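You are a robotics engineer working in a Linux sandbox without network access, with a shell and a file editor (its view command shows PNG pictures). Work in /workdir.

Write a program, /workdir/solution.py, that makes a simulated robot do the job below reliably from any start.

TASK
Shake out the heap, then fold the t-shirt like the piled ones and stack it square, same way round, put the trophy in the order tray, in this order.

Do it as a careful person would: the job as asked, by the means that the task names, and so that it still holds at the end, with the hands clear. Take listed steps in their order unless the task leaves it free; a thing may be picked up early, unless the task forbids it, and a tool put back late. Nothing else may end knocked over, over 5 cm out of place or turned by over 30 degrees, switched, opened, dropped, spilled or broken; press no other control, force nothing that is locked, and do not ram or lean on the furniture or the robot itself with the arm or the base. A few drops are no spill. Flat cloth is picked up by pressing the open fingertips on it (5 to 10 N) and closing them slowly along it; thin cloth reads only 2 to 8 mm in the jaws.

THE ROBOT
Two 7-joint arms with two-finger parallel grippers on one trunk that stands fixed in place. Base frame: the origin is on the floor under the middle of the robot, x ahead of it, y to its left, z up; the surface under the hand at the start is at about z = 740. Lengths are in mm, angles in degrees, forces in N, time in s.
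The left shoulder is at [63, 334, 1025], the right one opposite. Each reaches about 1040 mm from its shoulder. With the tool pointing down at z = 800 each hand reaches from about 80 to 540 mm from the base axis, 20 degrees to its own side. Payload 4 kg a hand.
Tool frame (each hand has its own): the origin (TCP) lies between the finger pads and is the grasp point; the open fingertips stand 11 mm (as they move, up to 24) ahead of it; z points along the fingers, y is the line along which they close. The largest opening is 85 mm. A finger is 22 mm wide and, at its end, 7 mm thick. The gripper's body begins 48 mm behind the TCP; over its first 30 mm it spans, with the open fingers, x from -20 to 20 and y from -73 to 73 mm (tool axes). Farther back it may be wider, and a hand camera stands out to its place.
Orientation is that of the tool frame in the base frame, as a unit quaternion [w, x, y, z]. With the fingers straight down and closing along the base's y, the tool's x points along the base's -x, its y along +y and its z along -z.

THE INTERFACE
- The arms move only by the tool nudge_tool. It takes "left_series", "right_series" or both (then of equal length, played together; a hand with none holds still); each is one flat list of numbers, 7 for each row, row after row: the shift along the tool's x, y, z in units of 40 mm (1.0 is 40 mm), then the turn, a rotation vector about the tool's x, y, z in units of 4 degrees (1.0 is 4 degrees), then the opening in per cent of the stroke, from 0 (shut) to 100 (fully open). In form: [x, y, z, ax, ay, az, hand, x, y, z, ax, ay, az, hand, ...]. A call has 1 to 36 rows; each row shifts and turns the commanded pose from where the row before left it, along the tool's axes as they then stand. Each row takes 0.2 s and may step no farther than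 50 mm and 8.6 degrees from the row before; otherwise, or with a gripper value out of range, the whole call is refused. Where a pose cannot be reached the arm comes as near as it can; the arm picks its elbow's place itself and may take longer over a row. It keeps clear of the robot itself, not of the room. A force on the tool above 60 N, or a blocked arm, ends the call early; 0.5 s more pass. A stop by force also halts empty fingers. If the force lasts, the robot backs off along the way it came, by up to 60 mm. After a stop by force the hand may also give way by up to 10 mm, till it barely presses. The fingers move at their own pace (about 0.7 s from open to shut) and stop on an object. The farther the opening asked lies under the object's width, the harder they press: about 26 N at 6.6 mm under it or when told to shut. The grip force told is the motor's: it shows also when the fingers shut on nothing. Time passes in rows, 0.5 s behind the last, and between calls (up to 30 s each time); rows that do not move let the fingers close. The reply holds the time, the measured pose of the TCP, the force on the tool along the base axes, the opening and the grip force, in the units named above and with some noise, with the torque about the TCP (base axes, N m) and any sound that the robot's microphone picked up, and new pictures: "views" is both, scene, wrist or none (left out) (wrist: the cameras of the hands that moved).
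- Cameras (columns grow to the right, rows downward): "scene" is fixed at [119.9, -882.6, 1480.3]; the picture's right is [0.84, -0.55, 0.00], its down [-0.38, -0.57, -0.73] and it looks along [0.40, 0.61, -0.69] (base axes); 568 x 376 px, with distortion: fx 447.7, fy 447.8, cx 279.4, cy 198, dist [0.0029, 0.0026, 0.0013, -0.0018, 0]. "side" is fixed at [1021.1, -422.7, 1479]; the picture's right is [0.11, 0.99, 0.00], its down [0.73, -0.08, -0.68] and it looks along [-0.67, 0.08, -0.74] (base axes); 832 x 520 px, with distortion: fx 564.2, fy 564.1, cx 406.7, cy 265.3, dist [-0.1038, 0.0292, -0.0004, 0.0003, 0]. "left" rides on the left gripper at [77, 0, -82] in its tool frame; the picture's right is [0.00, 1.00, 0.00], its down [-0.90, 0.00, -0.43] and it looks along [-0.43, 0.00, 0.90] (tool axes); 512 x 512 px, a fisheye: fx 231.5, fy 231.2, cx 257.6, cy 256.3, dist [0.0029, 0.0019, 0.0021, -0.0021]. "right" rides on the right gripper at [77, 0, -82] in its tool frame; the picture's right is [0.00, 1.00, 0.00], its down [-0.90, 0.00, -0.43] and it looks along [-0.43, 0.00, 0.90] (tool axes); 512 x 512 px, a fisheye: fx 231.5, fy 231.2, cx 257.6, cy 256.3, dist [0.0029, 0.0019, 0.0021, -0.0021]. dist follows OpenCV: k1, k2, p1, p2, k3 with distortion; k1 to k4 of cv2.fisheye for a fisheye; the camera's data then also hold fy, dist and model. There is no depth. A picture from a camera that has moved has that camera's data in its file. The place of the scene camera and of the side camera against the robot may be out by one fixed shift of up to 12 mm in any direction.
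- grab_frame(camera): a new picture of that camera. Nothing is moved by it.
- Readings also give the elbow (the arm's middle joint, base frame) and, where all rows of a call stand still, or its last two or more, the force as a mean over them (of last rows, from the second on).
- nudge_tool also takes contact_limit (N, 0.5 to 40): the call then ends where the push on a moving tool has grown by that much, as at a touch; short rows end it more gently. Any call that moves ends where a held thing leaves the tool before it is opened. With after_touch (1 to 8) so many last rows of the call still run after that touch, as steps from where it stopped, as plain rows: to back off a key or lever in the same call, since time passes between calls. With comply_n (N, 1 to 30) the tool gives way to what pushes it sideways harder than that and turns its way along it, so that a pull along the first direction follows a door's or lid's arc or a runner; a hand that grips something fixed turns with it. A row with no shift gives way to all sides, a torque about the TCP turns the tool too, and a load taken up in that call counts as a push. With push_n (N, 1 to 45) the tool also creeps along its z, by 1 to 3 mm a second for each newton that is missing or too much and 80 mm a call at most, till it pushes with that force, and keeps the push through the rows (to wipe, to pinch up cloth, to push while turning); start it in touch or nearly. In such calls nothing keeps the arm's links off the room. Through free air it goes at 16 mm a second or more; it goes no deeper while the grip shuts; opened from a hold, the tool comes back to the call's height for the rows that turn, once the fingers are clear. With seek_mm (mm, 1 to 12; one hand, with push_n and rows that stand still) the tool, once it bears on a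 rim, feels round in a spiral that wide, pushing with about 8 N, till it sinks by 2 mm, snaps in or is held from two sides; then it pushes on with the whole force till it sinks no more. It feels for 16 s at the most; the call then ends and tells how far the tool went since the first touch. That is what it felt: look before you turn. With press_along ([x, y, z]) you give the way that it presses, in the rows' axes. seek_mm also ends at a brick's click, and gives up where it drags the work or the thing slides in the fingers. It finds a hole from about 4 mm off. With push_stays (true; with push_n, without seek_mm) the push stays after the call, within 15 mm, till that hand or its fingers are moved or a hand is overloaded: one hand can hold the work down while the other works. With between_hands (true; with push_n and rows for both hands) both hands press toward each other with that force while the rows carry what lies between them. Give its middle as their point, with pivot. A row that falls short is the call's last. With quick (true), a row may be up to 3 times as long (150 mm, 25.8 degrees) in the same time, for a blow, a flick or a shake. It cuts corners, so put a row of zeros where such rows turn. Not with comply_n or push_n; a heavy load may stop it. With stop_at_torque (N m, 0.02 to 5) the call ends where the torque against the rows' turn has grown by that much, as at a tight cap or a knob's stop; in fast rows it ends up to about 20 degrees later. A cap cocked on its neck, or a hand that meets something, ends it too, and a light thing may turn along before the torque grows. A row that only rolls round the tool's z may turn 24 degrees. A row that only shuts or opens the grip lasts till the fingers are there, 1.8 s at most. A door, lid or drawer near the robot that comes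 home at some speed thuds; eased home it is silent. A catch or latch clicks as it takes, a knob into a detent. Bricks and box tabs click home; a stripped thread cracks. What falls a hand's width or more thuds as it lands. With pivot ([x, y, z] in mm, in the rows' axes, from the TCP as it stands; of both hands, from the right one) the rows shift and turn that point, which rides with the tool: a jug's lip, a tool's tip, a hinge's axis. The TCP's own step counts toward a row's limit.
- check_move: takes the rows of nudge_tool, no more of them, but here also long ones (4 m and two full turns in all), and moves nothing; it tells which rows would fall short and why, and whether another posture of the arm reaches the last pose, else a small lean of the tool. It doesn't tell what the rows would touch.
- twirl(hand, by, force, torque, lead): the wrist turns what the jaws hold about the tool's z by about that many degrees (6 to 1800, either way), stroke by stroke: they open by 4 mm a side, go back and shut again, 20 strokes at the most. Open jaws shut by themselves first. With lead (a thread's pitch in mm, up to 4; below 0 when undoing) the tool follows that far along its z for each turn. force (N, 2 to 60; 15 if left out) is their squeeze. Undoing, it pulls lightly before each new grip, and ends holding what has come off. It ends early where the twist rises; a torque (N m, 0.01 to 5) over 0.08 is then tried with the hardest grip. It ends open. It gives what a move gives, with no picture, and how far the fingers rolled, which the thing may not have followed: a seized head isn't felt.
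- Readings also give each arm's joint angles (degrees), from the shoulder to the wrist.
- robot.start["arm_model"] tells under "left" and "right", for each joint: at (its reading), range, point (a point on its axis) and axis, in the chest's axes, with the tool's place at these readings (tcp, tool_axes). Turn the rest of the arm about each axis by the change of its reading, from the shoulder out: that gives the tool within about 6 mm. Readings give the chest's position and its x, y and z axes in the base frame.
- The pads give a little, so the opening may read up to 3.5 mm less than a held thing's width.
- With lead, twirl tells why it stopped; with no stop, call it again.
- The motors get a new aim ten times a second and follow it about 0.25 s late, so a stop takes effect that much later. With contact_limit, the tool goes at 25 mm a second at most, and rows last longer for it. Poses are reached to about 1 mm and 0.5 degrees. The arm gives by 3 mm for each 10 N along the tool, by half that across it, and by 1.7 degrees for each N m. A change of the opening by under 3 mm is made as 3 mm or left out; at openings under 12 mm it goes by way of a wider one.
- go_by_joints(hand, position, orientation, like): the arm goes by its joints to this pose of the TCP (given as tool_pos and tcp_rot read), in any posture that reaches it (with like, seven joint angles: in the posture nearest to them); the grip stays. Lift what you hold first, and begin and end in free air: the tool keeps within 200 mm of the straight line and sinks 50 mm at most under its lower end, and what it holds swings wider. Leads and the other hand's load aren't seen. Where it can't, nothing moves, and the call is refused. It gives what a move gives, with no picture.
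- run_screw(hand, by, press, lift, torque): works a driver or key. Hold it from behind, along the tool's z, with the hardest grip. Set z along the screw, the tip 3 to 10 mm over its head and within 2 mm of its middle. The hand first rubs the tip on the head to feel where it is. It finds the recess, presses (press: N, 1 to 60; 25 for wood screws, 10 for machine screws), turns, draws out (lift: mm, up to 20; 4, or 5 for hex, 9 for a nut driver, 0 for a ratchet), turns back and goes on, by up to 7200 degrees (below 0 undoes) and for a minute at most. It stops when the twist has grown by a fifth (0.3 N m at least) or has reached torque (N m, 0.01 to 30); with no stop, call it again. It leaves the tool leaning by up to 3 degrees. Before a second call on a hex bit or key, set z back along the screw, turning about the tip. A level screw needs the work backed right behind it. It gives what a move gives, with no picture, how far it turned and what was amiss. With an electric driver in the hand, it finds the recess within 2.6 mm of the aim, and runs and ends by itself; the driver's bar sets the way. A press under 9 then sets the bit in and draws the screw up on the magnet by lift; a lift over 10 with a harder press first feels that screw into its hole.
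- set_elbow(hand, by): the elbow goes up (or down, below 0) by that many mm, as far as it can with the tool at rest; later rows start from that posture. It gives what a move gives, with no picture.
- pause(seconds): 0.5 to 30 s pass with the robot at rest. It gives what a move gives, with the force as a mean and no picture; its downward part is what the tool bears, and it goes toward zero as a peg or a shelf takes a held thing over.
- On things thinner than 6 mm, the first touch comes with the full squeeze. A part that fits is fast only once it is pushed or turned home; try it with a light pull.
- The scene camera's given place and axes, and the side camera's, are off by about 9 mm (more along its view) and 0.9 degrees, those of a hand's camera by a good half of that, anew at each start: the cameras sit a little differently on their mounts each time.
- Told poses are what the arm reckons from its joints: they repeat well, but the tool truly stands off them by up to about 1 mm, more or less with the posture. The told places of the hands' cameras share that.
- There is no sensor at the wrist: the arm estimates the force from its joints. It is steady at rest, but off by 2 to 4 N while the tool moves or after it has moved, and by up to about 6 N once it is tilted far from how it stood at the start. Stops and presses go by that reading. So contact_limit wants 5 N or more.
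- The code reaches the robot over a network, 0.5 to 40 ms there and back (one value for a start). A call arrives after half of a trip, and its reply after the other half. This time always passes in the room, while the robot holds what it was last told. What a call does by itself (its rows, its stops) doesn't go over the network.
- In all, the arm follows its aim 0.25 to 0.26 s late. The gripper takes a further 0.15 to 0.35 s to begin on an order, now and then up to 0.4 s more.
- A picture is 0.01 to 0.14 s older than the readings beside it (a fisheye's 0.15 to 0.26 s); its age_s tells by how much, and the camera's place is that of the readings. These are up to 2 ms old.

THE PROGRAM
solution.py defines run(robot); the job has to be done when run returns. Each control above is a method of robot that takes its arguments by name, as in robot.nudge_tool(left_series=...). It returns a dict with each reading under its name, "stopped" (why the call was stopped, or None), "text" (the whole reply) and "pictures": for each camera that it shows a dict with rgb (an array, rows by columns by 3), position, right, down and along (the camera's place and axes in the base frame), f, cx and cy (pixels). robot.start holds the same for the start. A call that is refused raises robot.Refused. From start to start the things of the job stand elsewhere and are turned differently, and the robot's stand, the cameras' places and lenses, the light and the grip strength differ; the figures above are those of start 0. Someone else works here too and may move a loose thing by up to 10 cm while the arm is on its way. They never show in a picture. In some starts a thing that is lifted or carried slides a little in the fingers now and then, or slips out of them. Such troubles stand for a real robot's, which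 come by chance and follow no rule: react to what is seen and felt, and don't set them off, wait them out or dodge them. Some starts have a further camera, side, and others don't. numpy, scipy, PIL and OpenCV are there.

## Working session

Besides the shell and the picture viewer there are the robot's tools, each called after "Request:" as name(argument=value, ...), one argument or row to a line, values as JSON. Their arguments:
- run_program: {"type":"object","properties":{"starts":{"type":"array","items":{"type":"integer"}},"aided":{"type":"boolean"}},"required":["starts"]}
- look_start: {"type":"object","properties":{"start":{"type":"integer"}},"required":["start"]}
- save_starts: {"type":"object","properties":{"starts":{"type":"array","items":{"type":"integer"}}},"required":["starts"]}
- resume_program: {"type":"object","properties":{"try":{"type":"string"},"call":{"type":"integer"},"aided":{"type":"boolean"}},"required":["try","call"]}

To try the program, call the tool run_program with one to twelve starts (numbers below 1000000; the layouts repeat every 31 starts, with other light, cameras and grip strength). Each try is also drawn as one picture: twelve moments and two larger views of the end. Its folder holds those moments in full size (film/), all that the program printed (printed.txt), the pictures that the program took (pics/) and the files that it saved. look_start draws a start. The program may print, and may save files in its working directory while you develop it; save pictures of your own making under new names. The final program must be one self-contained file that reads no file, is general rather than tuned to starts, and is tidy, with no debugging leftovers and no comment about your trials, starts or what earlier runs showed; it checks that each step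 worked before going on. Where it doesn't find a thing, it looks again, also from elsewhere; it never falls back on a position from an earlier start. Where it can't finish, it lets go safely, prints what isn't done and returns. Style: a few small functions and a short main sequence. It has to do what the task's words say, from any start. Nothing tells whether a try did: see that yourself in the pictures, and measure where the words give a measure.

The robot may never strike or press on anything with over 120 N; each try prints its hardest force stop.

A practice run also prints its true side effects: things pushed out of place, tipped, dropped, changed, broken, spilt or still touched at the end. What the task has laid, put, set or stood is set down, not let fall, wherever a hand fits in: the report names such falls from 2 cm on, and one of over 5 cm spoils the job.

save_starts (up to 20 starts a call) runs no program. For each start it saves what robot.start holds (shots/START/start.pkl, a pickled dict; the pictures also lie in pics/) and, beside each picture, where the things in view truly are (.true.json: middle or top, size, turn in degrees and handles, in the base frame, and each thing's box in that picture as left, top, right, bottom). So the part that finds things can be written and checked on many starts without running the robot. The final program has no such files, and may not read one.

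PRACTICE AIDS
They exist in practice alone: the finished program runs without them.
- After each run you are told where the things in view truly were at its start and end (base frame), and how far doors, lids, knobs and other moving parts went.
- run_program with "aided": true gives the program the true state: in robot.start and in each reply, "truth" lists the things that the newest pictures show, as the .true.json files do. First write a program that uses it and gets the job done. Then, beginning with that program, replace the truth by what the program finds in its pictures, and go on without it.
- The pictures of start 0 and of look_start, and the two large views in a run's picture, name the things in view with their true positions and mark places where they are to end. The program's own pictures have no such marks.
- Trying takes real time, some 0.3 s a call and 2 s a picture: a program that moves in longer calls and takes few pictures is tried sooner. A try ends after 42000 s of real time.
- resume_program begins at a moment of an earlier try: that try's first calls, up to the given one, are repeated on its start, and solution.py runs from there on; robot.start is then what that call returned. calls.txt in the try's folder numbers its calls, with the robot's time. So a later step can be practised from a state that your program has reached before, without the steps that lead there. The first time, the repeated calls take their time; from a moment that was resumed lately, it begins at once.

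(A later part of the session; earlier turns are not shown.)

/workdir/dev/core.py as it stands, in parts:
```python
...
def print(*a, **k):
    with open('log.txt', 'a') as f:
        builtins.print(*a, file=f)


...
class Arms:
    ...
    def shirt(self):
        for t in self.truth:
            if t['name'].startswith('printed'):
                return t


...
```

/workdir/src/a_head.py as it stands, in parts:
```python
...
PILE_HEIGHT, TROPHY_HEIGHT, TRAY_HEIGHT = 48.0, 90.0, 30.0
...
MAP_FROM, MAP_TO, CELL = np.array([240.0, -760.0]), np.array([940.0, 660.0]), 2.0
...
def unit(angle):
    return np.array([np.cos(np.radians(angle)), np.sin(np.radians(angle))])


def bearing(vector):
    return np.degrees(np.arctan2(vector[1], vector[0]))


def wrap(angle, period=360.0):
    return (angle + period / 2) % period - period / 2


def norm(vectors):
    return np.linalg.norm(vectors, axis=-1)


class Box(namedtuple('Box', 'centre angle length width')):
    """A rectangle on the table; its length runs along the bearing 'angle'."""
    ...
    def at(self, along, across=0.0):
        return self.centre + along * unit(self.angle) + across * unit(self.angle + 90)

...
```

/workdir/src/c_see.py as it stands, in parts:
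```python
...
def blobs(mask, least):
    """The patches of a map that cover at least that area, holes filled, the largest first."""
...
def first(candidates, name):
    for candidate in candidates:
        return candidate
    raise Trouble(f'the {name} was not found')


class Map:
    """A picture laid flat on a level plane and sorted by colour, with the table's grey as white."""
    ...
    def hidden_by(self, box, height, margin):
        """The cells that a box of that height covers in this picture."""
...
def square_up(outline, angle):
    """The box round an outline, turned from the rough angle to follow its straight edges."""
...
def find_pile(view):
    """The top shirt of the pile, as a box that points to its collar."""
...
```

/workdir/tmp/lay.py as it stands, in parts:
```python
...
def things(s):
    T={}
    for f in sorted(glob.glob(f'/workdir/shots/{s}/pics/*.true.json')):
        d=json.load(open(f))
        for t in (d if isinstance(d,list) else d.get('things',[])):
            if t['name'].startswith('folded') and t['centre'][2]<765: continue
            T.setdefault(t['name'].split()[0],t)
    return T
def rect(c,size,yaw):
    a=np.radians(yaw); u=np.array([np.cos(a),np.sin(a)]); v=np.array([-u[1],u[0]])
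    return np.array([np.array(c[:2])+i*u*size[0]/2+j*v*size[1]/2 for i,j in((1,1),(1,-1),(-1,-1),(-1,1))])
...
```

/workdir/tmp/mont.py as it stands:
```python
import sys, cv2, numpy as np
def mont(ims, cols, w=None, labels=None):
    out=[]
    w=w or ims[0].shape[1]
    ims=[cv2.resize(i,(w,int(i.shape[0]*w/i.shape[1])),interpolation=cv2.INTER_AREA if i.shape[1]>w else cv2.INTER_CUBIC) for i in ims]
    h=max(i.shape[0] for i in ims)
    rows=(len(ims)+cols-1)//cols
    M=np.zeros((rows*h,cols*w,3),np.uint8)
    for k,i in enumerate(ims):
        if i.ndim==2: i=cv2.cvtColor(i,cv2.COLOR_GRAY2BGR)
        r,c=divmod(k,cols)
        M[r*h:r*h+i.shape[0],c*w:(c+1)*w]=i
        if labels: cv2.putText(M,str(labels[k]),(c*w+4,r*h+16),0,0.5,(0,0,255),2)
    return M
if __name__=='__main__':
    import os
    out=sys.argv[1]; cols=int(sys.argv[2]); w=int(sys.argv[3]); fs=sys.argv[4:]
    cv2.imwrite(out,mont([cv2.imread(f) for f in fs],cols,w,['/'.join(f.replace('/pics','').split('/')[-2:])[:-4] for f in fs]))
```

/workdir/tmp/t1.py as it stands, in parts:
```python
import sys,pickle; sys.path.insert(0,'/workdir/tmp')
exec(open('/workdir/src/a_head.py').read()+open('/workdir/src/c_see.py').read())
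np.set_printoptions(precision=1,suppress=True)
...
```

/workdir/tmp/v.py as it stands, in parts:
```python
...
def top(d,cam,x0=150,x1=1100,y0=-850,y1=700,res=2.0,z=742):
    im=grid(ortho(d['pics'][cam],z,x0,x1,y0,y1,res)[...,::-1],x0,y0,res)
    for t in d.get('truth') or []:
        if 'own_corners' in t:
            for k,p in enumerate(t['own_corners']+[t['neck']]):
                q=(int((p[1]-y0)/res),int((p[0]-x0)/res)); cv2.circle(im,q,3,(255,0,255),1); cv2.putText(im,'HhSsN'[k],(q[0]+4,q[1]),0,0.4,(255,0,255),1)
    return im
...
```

View /workdir/tmp/b.jpg

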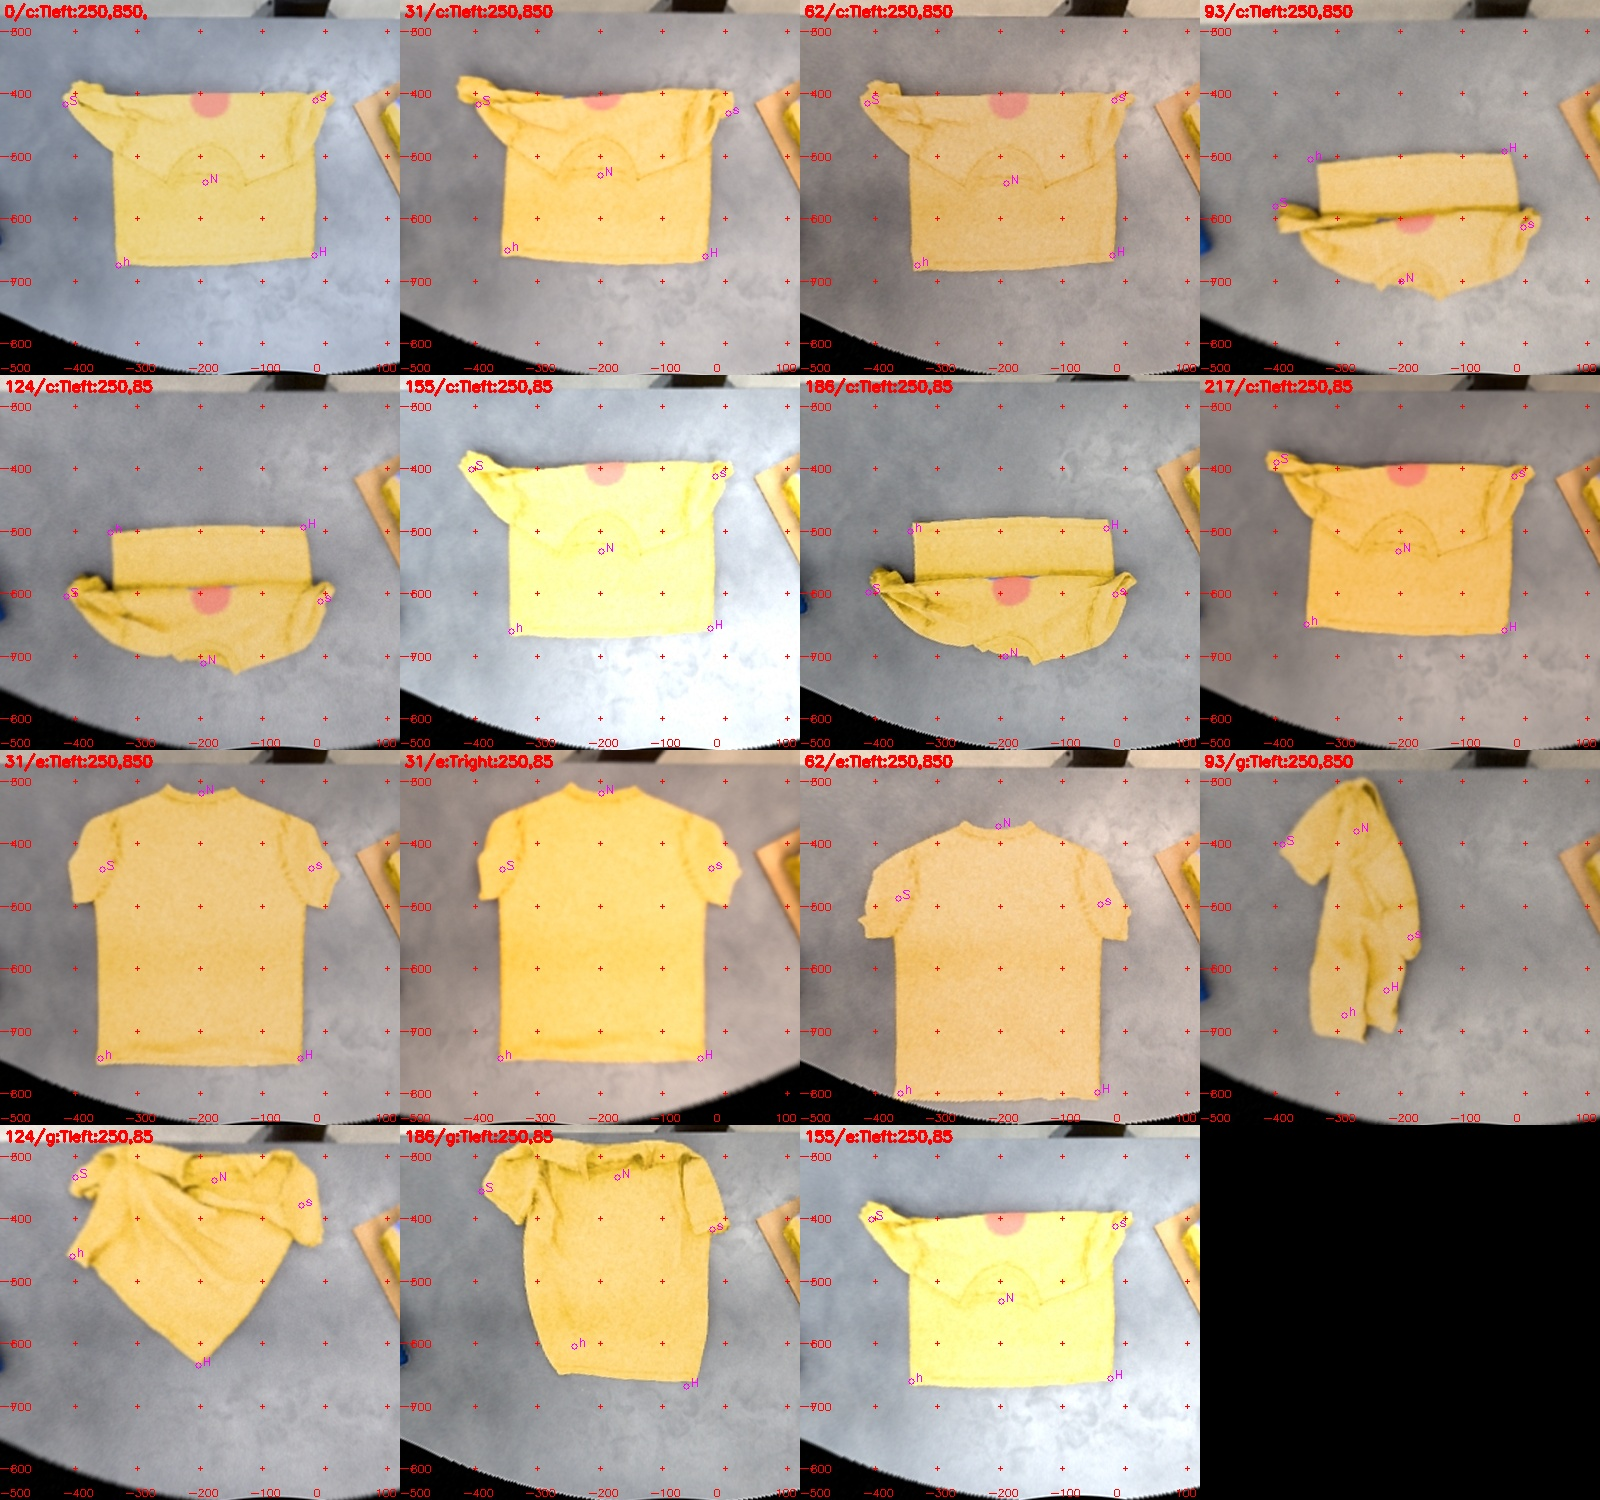

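View /workdir/tmp/a.jpg

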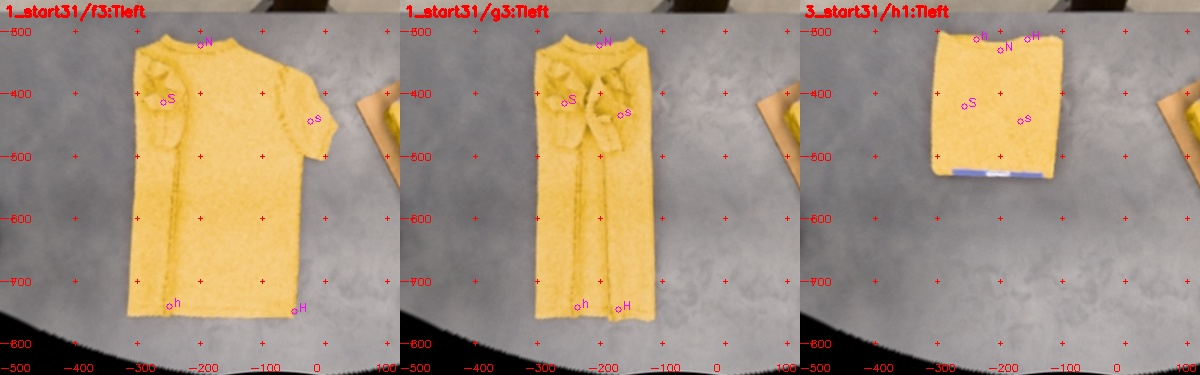

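```bash
cd /workdir; cat > tmp/h.py <<'E'
import sys,pickle,cv2,numpy as np
sys.path.insert(0,'/workdir/tmp'); sys.path.insert(0,'/workdir/dev')
from v import top
from mont import mont
ims=[];lab=[]
for s in (1,2,3,4,12,15,18,22,23,24,28,30):
    d=pickle.load(open(f'/workdir/runs/015_start{s}/h.pkl','rb'))
    t=[t for t in d['truth'] if 'own_corners' in t][0]; c=t['centre']
    ims.append(top(d,'left',c[0]-190,c[0]+190,c[1]-190,c[1]+190,1.0,750)); lab.append(str(s))
cv2.imwrite('/workdir/tmp/a.jpg',mont(ims,4,380,lab))
E
python3 tmp/h.py
```

```text
(no output)
```

View /workdir/tmp/a.jpg

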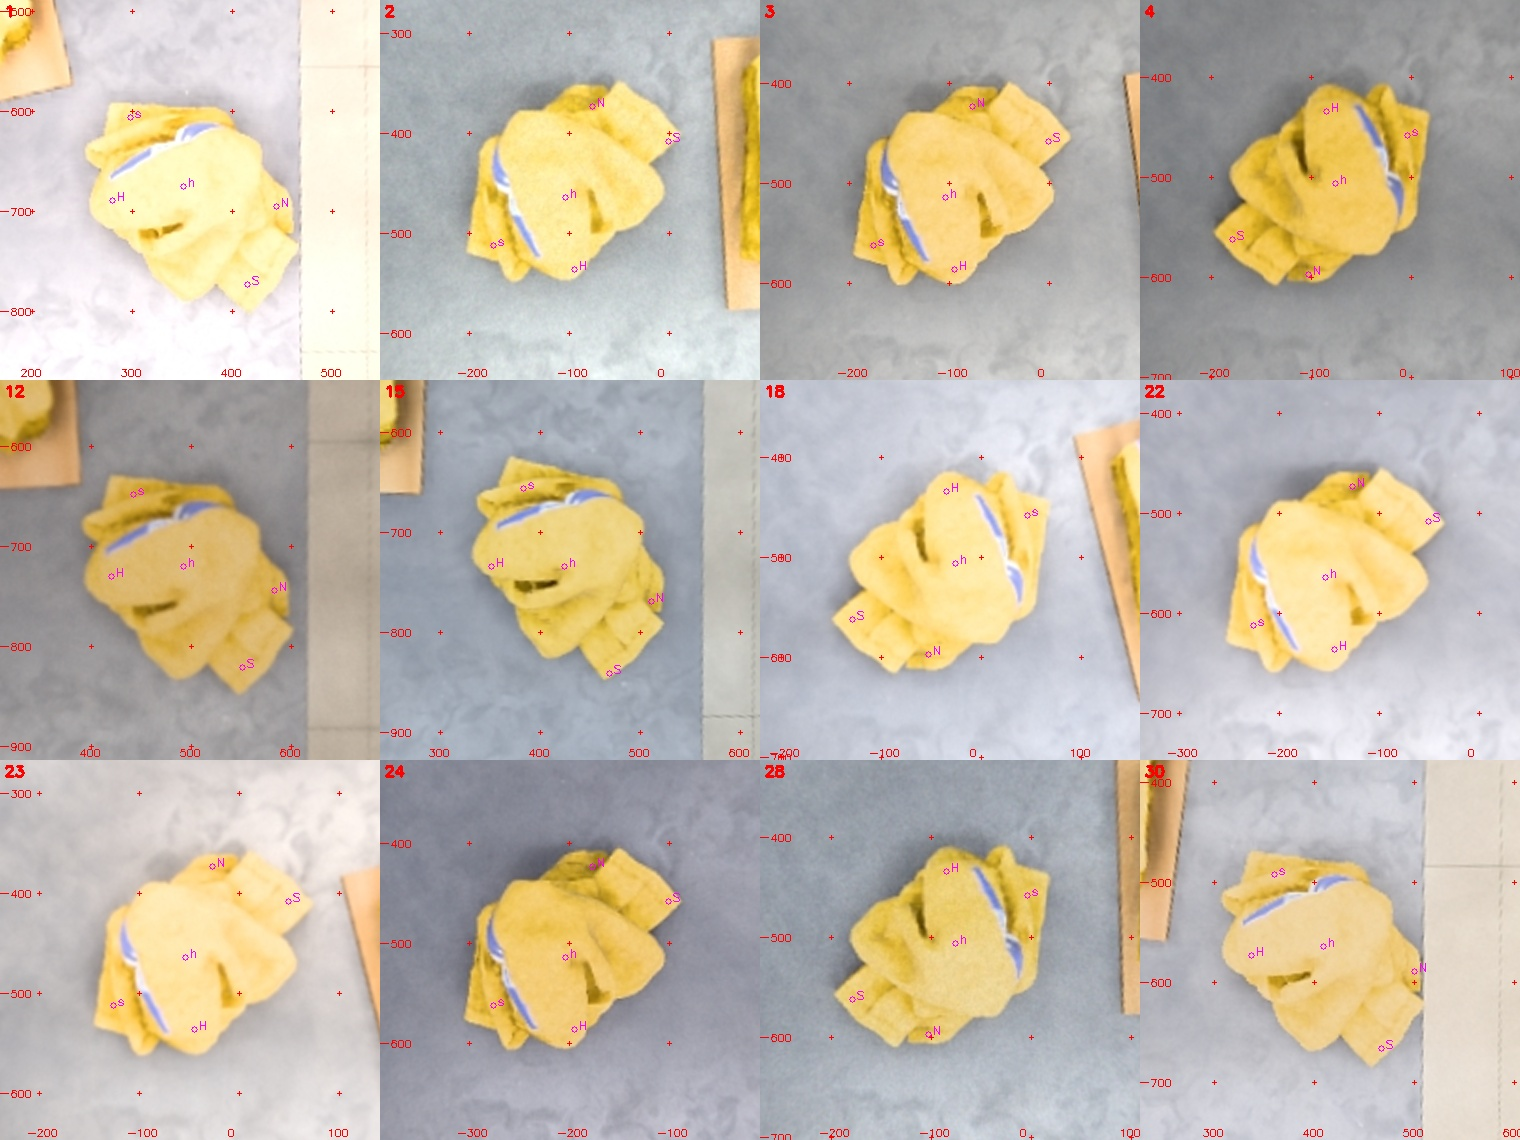

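```bash
cd /workdir; cat > src/d_shirt.py <<'E'


def find_shirt(view, pile):
    """The loose shirt: the largest patch of its colour off the pile and its board."""
    board = Box(pile.at(8), pile.angle, pile.length + 60, pile.width + 35)
    cloth = view.coloured & ~view.hidden_by(board, 8, 6) & ~view.hidden_by(pile, PILE_HEIGHT, 10)
    shirts = [b for b in blobs(cloth, 16000) if view.warm[b.mask].mean() > 0.6]
    return first(shirts, 'shirt')


def cells(blob):
    return MAP_FROM + CELL * np.argwhere(blob.mask)


def corner(outline, angle):
    return outline[np.argmax(outline @ unit(angle))]


def find_hem(shirt):
    """A straight end with two square corners, as a box without length that points outward; or None."""
    points, best = cells(shirt), (0.84, None)
    for angle in range(-180, 180, 2):
        depth = points @ unit(angle)
        band = points[depth > depth.max() - 70]
        width = np.ptp(band @ unit(angle + 90))
        filled = len(band) * CELL ** 2 / (70 * width)
        if 285 < width < 365 and filled > best[0]:
            best = filled, angle
    if best[1] is None:
        return None
    points = points[points @ unit(best[1]) > (points @ unit(best[1])).max() - 70]
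    left, right = corner(points, best[1] + 45), corner(points, best[1] - 45)
    return Box((left + right) / 2, bearing(left - right) - 90, 0.0, norm(left - right))


def farthest_corners(shirt):
    hull = cv2.convexHull(shirt.outline.astype(np.float32))[:, 0].astype(float)
    apart = norm(hull[:, None] - hull)
    return hull[list(np.unravel_index(apart.argmax(), apart.shape))]


def inside(shirt, tip, depth):
    """A spot that far into the cloth from a corner of it."""
    points = cells(shirt)
    return tip + depth * unit(bearing(points[norm(points - tip) < 45].mean(0) - tip))
E
cat > tmp/t2.py <<'E'
import sys,pickle,glob; sys.path.insert(0,'/workdir/tmp')
exec(''.join(open('/workdir/src/'+f).read() for f in('a_head.py','c_see.py','d_shirt.py')))
np.set_printoptions(precision=0,suppress=True)
import time
for s in (1,2,3,4,12,15,18,22,23,24,28,30):
    L=lambda n: pickle.load(open(f'/workdir/runs/015_start{s}/{n}.pkl','rb'))
    pile=find_pile(Map(L('p180')['pics']['left'],38))
    d=L('h'); t=[t for t in d['truth'] if 'own_corners' in t][0]
    o=f'{s} '
    for n in 'ah':
        try:
            sh=find_shirt(Map(L(n)['pics']['left'],12),pile)
        except Trouble: o+=' NONE'; continue
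        e=farthest_corners(sh); p=[inside(sh,q,24) for q in e]
        o+=f" | {sh.area:.0f} d={norm(e[0]-e[1]):.0f} "+' '.join(str(min((q-np.array(c[:2]) for c in t['own_corners'][2:]),key=norm)) for q in p)+f' b={wrap(bearing(p[0]-p[1])-90,180):.0f} hem {find_hem(sh)}'
    print(o)
pile=Box(np.array([479.,208]),29,220,185)
for f in sorted(glob.glob('/workdir/runs/008*/[ceg].pkl'))+['/workdir/runs/011_start31/f3.pkl','/workdir/runs/011_start31/g3.pkl','/workdir/runs/013_start31/h1.pkl']:
    d=pickle.load(open(f,'rb')); t=[t for t in d['truth'] if 'own_corners' in t][0]
    t0=time.time(); v=Map(d['pics']['left'],6); sh=find_shirt(v,pile); h=find_hem(sh); b=square_up(sh.outline,0)
    print(f[14:], f'{sh.area:.0f} blue {(v.blue&sh.mask).sum()*4} red {(v.red&sh.mask).sum()*4} box {b.angle:.1f} {b.length:.0f}x{b.width:.0f}', h and f'hem {h.centre} {h.angle:.1f} {h.width:.0f}', np.mean(t['own_corners'][:2],0), f'{time.time()-t0:.2f}')
E
python3 tmp/t2.py
```

```text
1  | 32164 d=251 [ 4. -4.] [-1.  4.] b=-52 hem None | 29420 d=241 [ 8. -1.] [-2. -2.] b=-54 hem None
2  | 37480 d=262 [-93. -44.] [-1. -5.] b=3 hem None | 29296 d=241 [-7. -5.] [ -8. -15.] b=32 hem None
3  | 37156 d=265 [-86. -40.] [-4.  1.] b=6 hem None | 29920 d=245 [-2.  3.] [-8. -7.] b=33 hem None
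4  | 32276 d=251 [-6.  9.] [-10.   7.] b=32 hem None | 29796 d=245 [-6.  7.] [-10.  -1.] b=33 hem None
12  | 35576 d=260 [ 2. -8.] [-36.  47.] b=-39 hem None | 31516 d=250 [ 3. -8.] [-1. -2.] b=-56 hem None
15  | 30692 d=244 [-14. -11.] [-35.  10.] b=-57 hem None | 28520 d=239 [-8. -2.] [-21.   0.] b=-63 hem None
18  | 31944 d=251 [-0.  5.] [-1.  7.] b=31 hem None | 29960 d=244 [0. 5.] [-1. -1.] b=32 hem None
22  | 39464 d=284 [-69. -68.] [-1. -9.] b=9 hem None | 29916 d=243 [ 2. -3.] [  1. -11.] b=32 hem None
23  | 36856 d=252 [-86. -32.] [ 5. -3.] b=4 hem None | 30788 d=247 [8. 3.] [ 3. -3.] b=33 hem None
24  | 41864 d=298 [-74. -84.] [  1. -11.] b=7 hem None | 29704 d=244 [ 1. -7.] [ -4. -17.] b=33 hem None
28  | 31500 d=246 [-3. 13.] [-3.  9.] b=31 hem None | 29520 d=243 [-3. 11.] [-8. -1.] b=34 hem None
30  | 32880 d=247 [  1. -14.] [-8. -6.] b=-55 hem None | 29676 d=244 [ -1. -10.] [-10.  -8.] b=-57 hem None
008_start0/c.pkl 93416 blue 0 red 1880 box 1.6 298x428 hem [ 664. -175.] 3.0 310 [ 666. -174.  747.] 0.08
008_start124/c.pkl 73456 blue 0 red 2088 box 0.7 235x422 hem [ 497. -188.] -178.1 300 [ 498. -188.  744.] 0.08
008_start124/g.pkl 94144 blue 0 red 0 box -1.3 350x403 hem [ 545. -302.] -38.7 272 [ 548. -304.  743.] 0.08
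008_start155/c.pkl 95632 blue 0 red 1664 box 0.9 298x432 hem [ 659. -182.] 1.8 316 [ 658. -182.  745.] 0.08
008_start155/e.pkl 95932 blue 0 red 1676 box 0.9 299x432 hem [ 658. -181.] 2.2 318 [ 658. -182.  745.] 0.08
008_start186/c.pkl 72520 blue 0 red 2196 box 0.5 234x422 hem [ 485. -184.] -178.9 308 [ 498. -186.  746.] 0.08
008_start186/g.pkl 114200 blue 0 red 0 box -1.5 382x394 None [ 636. -151.  742.] 0.08
008_start217/c.pkl 92280 blue 0 red 1840 box -2.1 284x425 hem [ 654. -192.] -2.2 312 [ 654. -191.  742.] 0.08
008_start31/c.pkl 95676 blue 0 red 1148 box -2.4 289x441 hem [ 660. -196.] -1.4 320 [ 656. -190.  742.] 0.09
008_start31/e.pkl 149088 blue 0 red 0 box -0.1 444x428 hem [ 749. -202.] 0.4 320 [ 744. -200.  745.] 0.09
008_start62/c.pkl 98960 blue 0 red 2188 box 1.2 307x436 hem [ 672. -179.] 2.9 318 [ 667. -176.  748.] 0.09
008_start62/e.pkl 145892 blue 0 red 0 box 0.1 442x430 hem [ 787. -204.] -5.3 325 [ 799. -202.  746.] 0.09
008_start93/c.pkl 70548 blue 0 red 1164 box 2.5 235x417 hem [ 504. -180.] -176.2 301 [ 499. -188.  744.] 0.09
008_start93/g.pkl 60780 blue 0 red 0 box 0.7 418x220 hem [ 431. -210.] -251.9 284 [ 654. -256.  751.] 0.09
011_start31/f3.pkl 119556 blue 0 red 0 box -1.7 446x326 None [ 745. -149.  752.] 0.09
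011_start31/g3.pkl 81552 blue 0 red 0 box 0.3 450x190 None [ 744. -204.  759.] 0.08
013_start31/h1.pkl 44808 blue 748 red 0 box -3.3 230x206 None [ 313. -197.  742.] 0.08
```

```bash
cd /workdir; cat > tmp/t3.py <<'E'
import sys,pickle,glob; sys.path.insert(0,'/workdir/tmp')
exec(''.join(open('/workdir/src/'+f).read() for f in('a_head.py','c_see.py','d_shirt.py')))
pile=Box(np.array([479.,208]),29,220,185)
for f in sorted(glob.glob('/workdir/runs/008*/[ceg].pkl'))+['/workdir/runs/011_start31/f3.pkl','/workdir/runs/011_start31/g3.pkl','/workdir/runs/013_start31/h1.pkl']:
    d=pickle.load(open(f,'rb'))
    v=Map(d['pics']['left'],6); sh=find_shirt(v,pile); points=cells(sh); R=[]
    for angle in range(-180, 180, 2):
        depth = points @ unit(angle)
        band = points[depth > depth.max() - 70]
        width = np.ptp(band @ unit(angle + 90))
        R.append((round(len(band) * CELL ** 2 / (70 * width),2),angle,round(width)))
    print(f[14:], sorted([r for r in R if 285<r[2]<365])[-3:])
E
python3 tmp/t3.py | sed 's/np.float64//g'
cat > tmp/lane.py <<'E'
import sys,pickle; sys.path.insert(0,'/workdir/tmp')
exec(open('/workdir/src/a_head.py').read())
from lay import things,rect
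def edge(c): return np.concatenate([np.linspace(a,b,20) for a,b in zip(c,np.roll(c,1,0))])
for s in range(31):
    T=things(s)
    try:
        for t in pickle.load(open(f'/workdir/runs/015_start{s}/a.pkl','rb'))['truth']:
            if not (t['name'].startswith('folded') and t['centre'][2] < 765): T.setdefault(t['name'].split()[0], t)
    except FileNotFoundError: pass
    P=lambda k: edge(rect(T[k].get('centre',T[k].get('top')),T[k]['size'],T[k]['yaw']))
    w=lambda p: np.where((p[:,0]>370)&(p[:,0]<510),215,168)
    o=f'{s:2d}'
    if 'shirt' in T: p=P('shirt'); hi=(p[:,1]-w(p)).min(); p=P('folded'); hi2=(p[:,1]-w(p)).min()
    else: hi=hi2=np.nan
    p=P('order'); lo=(p[:,1]+w(p)).max(); p=P('trophy'); lo2=(p[:,1]+w(p)).max()
    print(o,f'board {hi:.0f} pile {hi2:.0f} tray {lo:.0f} trophy {lo2:.0f} gap {hi-max(lo,lo2):.0f}')
E
python3 tmp/lane.py
```

```text
008_start0/c.pkl [((0.93), 0, 316), ((0.96), 2, 317), ((0.96), 4, 319)]
008_start124/c.pkl [((0.84), 176, 319), ((0.91), 178, 318), ((0.95), -180, 316)]
008_start124/g.pkl [((0.9), -42, 293), ((0.9), -38, 289), ((0.92), -40, 290)]
008_start155/c.pkl [((0.93), 4, 328), ((0.95), 2, 327), ((0.96), 0, 326)]
008_start155/e.pkl [((0.93), 0, 326), ((0.93), 4, 328), ((0.95), 2, 327)]
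008_start186/c.pkl [((0.92), 178, 322), ((0.94), -180, 318), ((0.95), -178, 317)]
008_start186/g.pkl [((0.78), 78, 364), ((0.79), -178, 364), ((0.8), 176, 363)]
008_start217/c.pkl [((0.94), -4, 323), ((0.94), 0, 324), ((0.95), -2, 324)]
008_start31/c.pkl [((0.94), -4, 330), ((0.95), 0, 330), ((0.96), -2, 330)]
008_start31/e.pkl [((0.92), -2, 327), ((0.93), 2, 330), ((0.98), 0, 328)]
008_start62/c.pkl [((0.93), 0, 326), ((0.94), 4, 331), ((0.95), 2, 329)]
008_start62/e.pkl [((0.87), -4, 329), ((0.9), -2, 328), ((0.91), 0, 326)]
008_start93/c.pkl [((0.86), 178, 320), ((0.92), -180, 318), ((0.94), -178, 318)]
008_start93/g.pkl [((0.82), 110, 329), ((0.84), 112, 318), ((0.85), 114, 305)]
011_start31/f3.pkl [((0.72), 176, 291), ((0.72), 178, 288), ((0.74), 154, 328)]
011_start31/g3.pkl [((0.53), 78, 323), ((0.57), 104, 346), ((0.57), 106, 308)]
013_start31/h1.pkl []
 0 board -170 pile -145 tray -353 trophy -389 gap 183
 1 board -245 pile -226 tray -330 trophy -318 gap 72
 2 board -157 pile -140 tray -143 trophy -311 gap -15
 3 board -141 pile -122 tray -253 trophy -224 gap 82
 4 board -29 pile -1 tray -162 trophy -237 gap 134
 5 board nan pile nan tray -193 trophy -211 gap nan
 6 board -197 pile -180 tray -290 trophy -276 gap 78
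 7 board 9 pile 28 tray -254 trophy -241 gap 250
 8 board -144 pile -123 tray -271 trophy -297 gap 126
 9 board -35 pile -12 tray -148 trophy -223 gap 113
10 board nan pile nan tray -188 trophy -180 gap nan
11 board -126 pile -106 tray -199 trophy -239 gap 73
12 board -54 pile -37 tray -100 trophy -156 gap 45
13 board -165 pile -144 tray -203 trophy -226 gap 38
14 board nan pile nan tray -118 trophy -194 gap nan
15 board -152 pile -134 tray -173 trophy -242 gap 21
16 board -167 pile -148 tray -221 trophy -276 gap 53
17 board nan pile nan tray -290 trophy -227 gap nan
18 board -122 pile -101 tray -151 trophy -199 gap 28
19 board nan pile nan tray -198 trophy -246 gap nan
20 board -75 pile -57 tray -236 trophy -328 gap 161
21 board -190 pile -168 tray -193 trophy -245 gap 3
22 board -91 pile -71 tray -196 trophy -199 gap 104
23 board -116 pile -94 tray -98 trophy -150 gap -18
24 board -151 pile -130 tray -361 trophy -302 gap 151
25 board -81 pile -61 tray -213 trophy -297 gap 132
26 board nan pile nan tray -190 trophy -280 gap nan
27 board nan pile nan tray -156 trophy -230 gap nan
28 board -126 pile -110 tray -158 trophy -195 gap 32
29 board nan pile nan tray -214 trophy -301 gap nan
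30 board -174 pile -151 tray -232 trophy -252 gap 58
```

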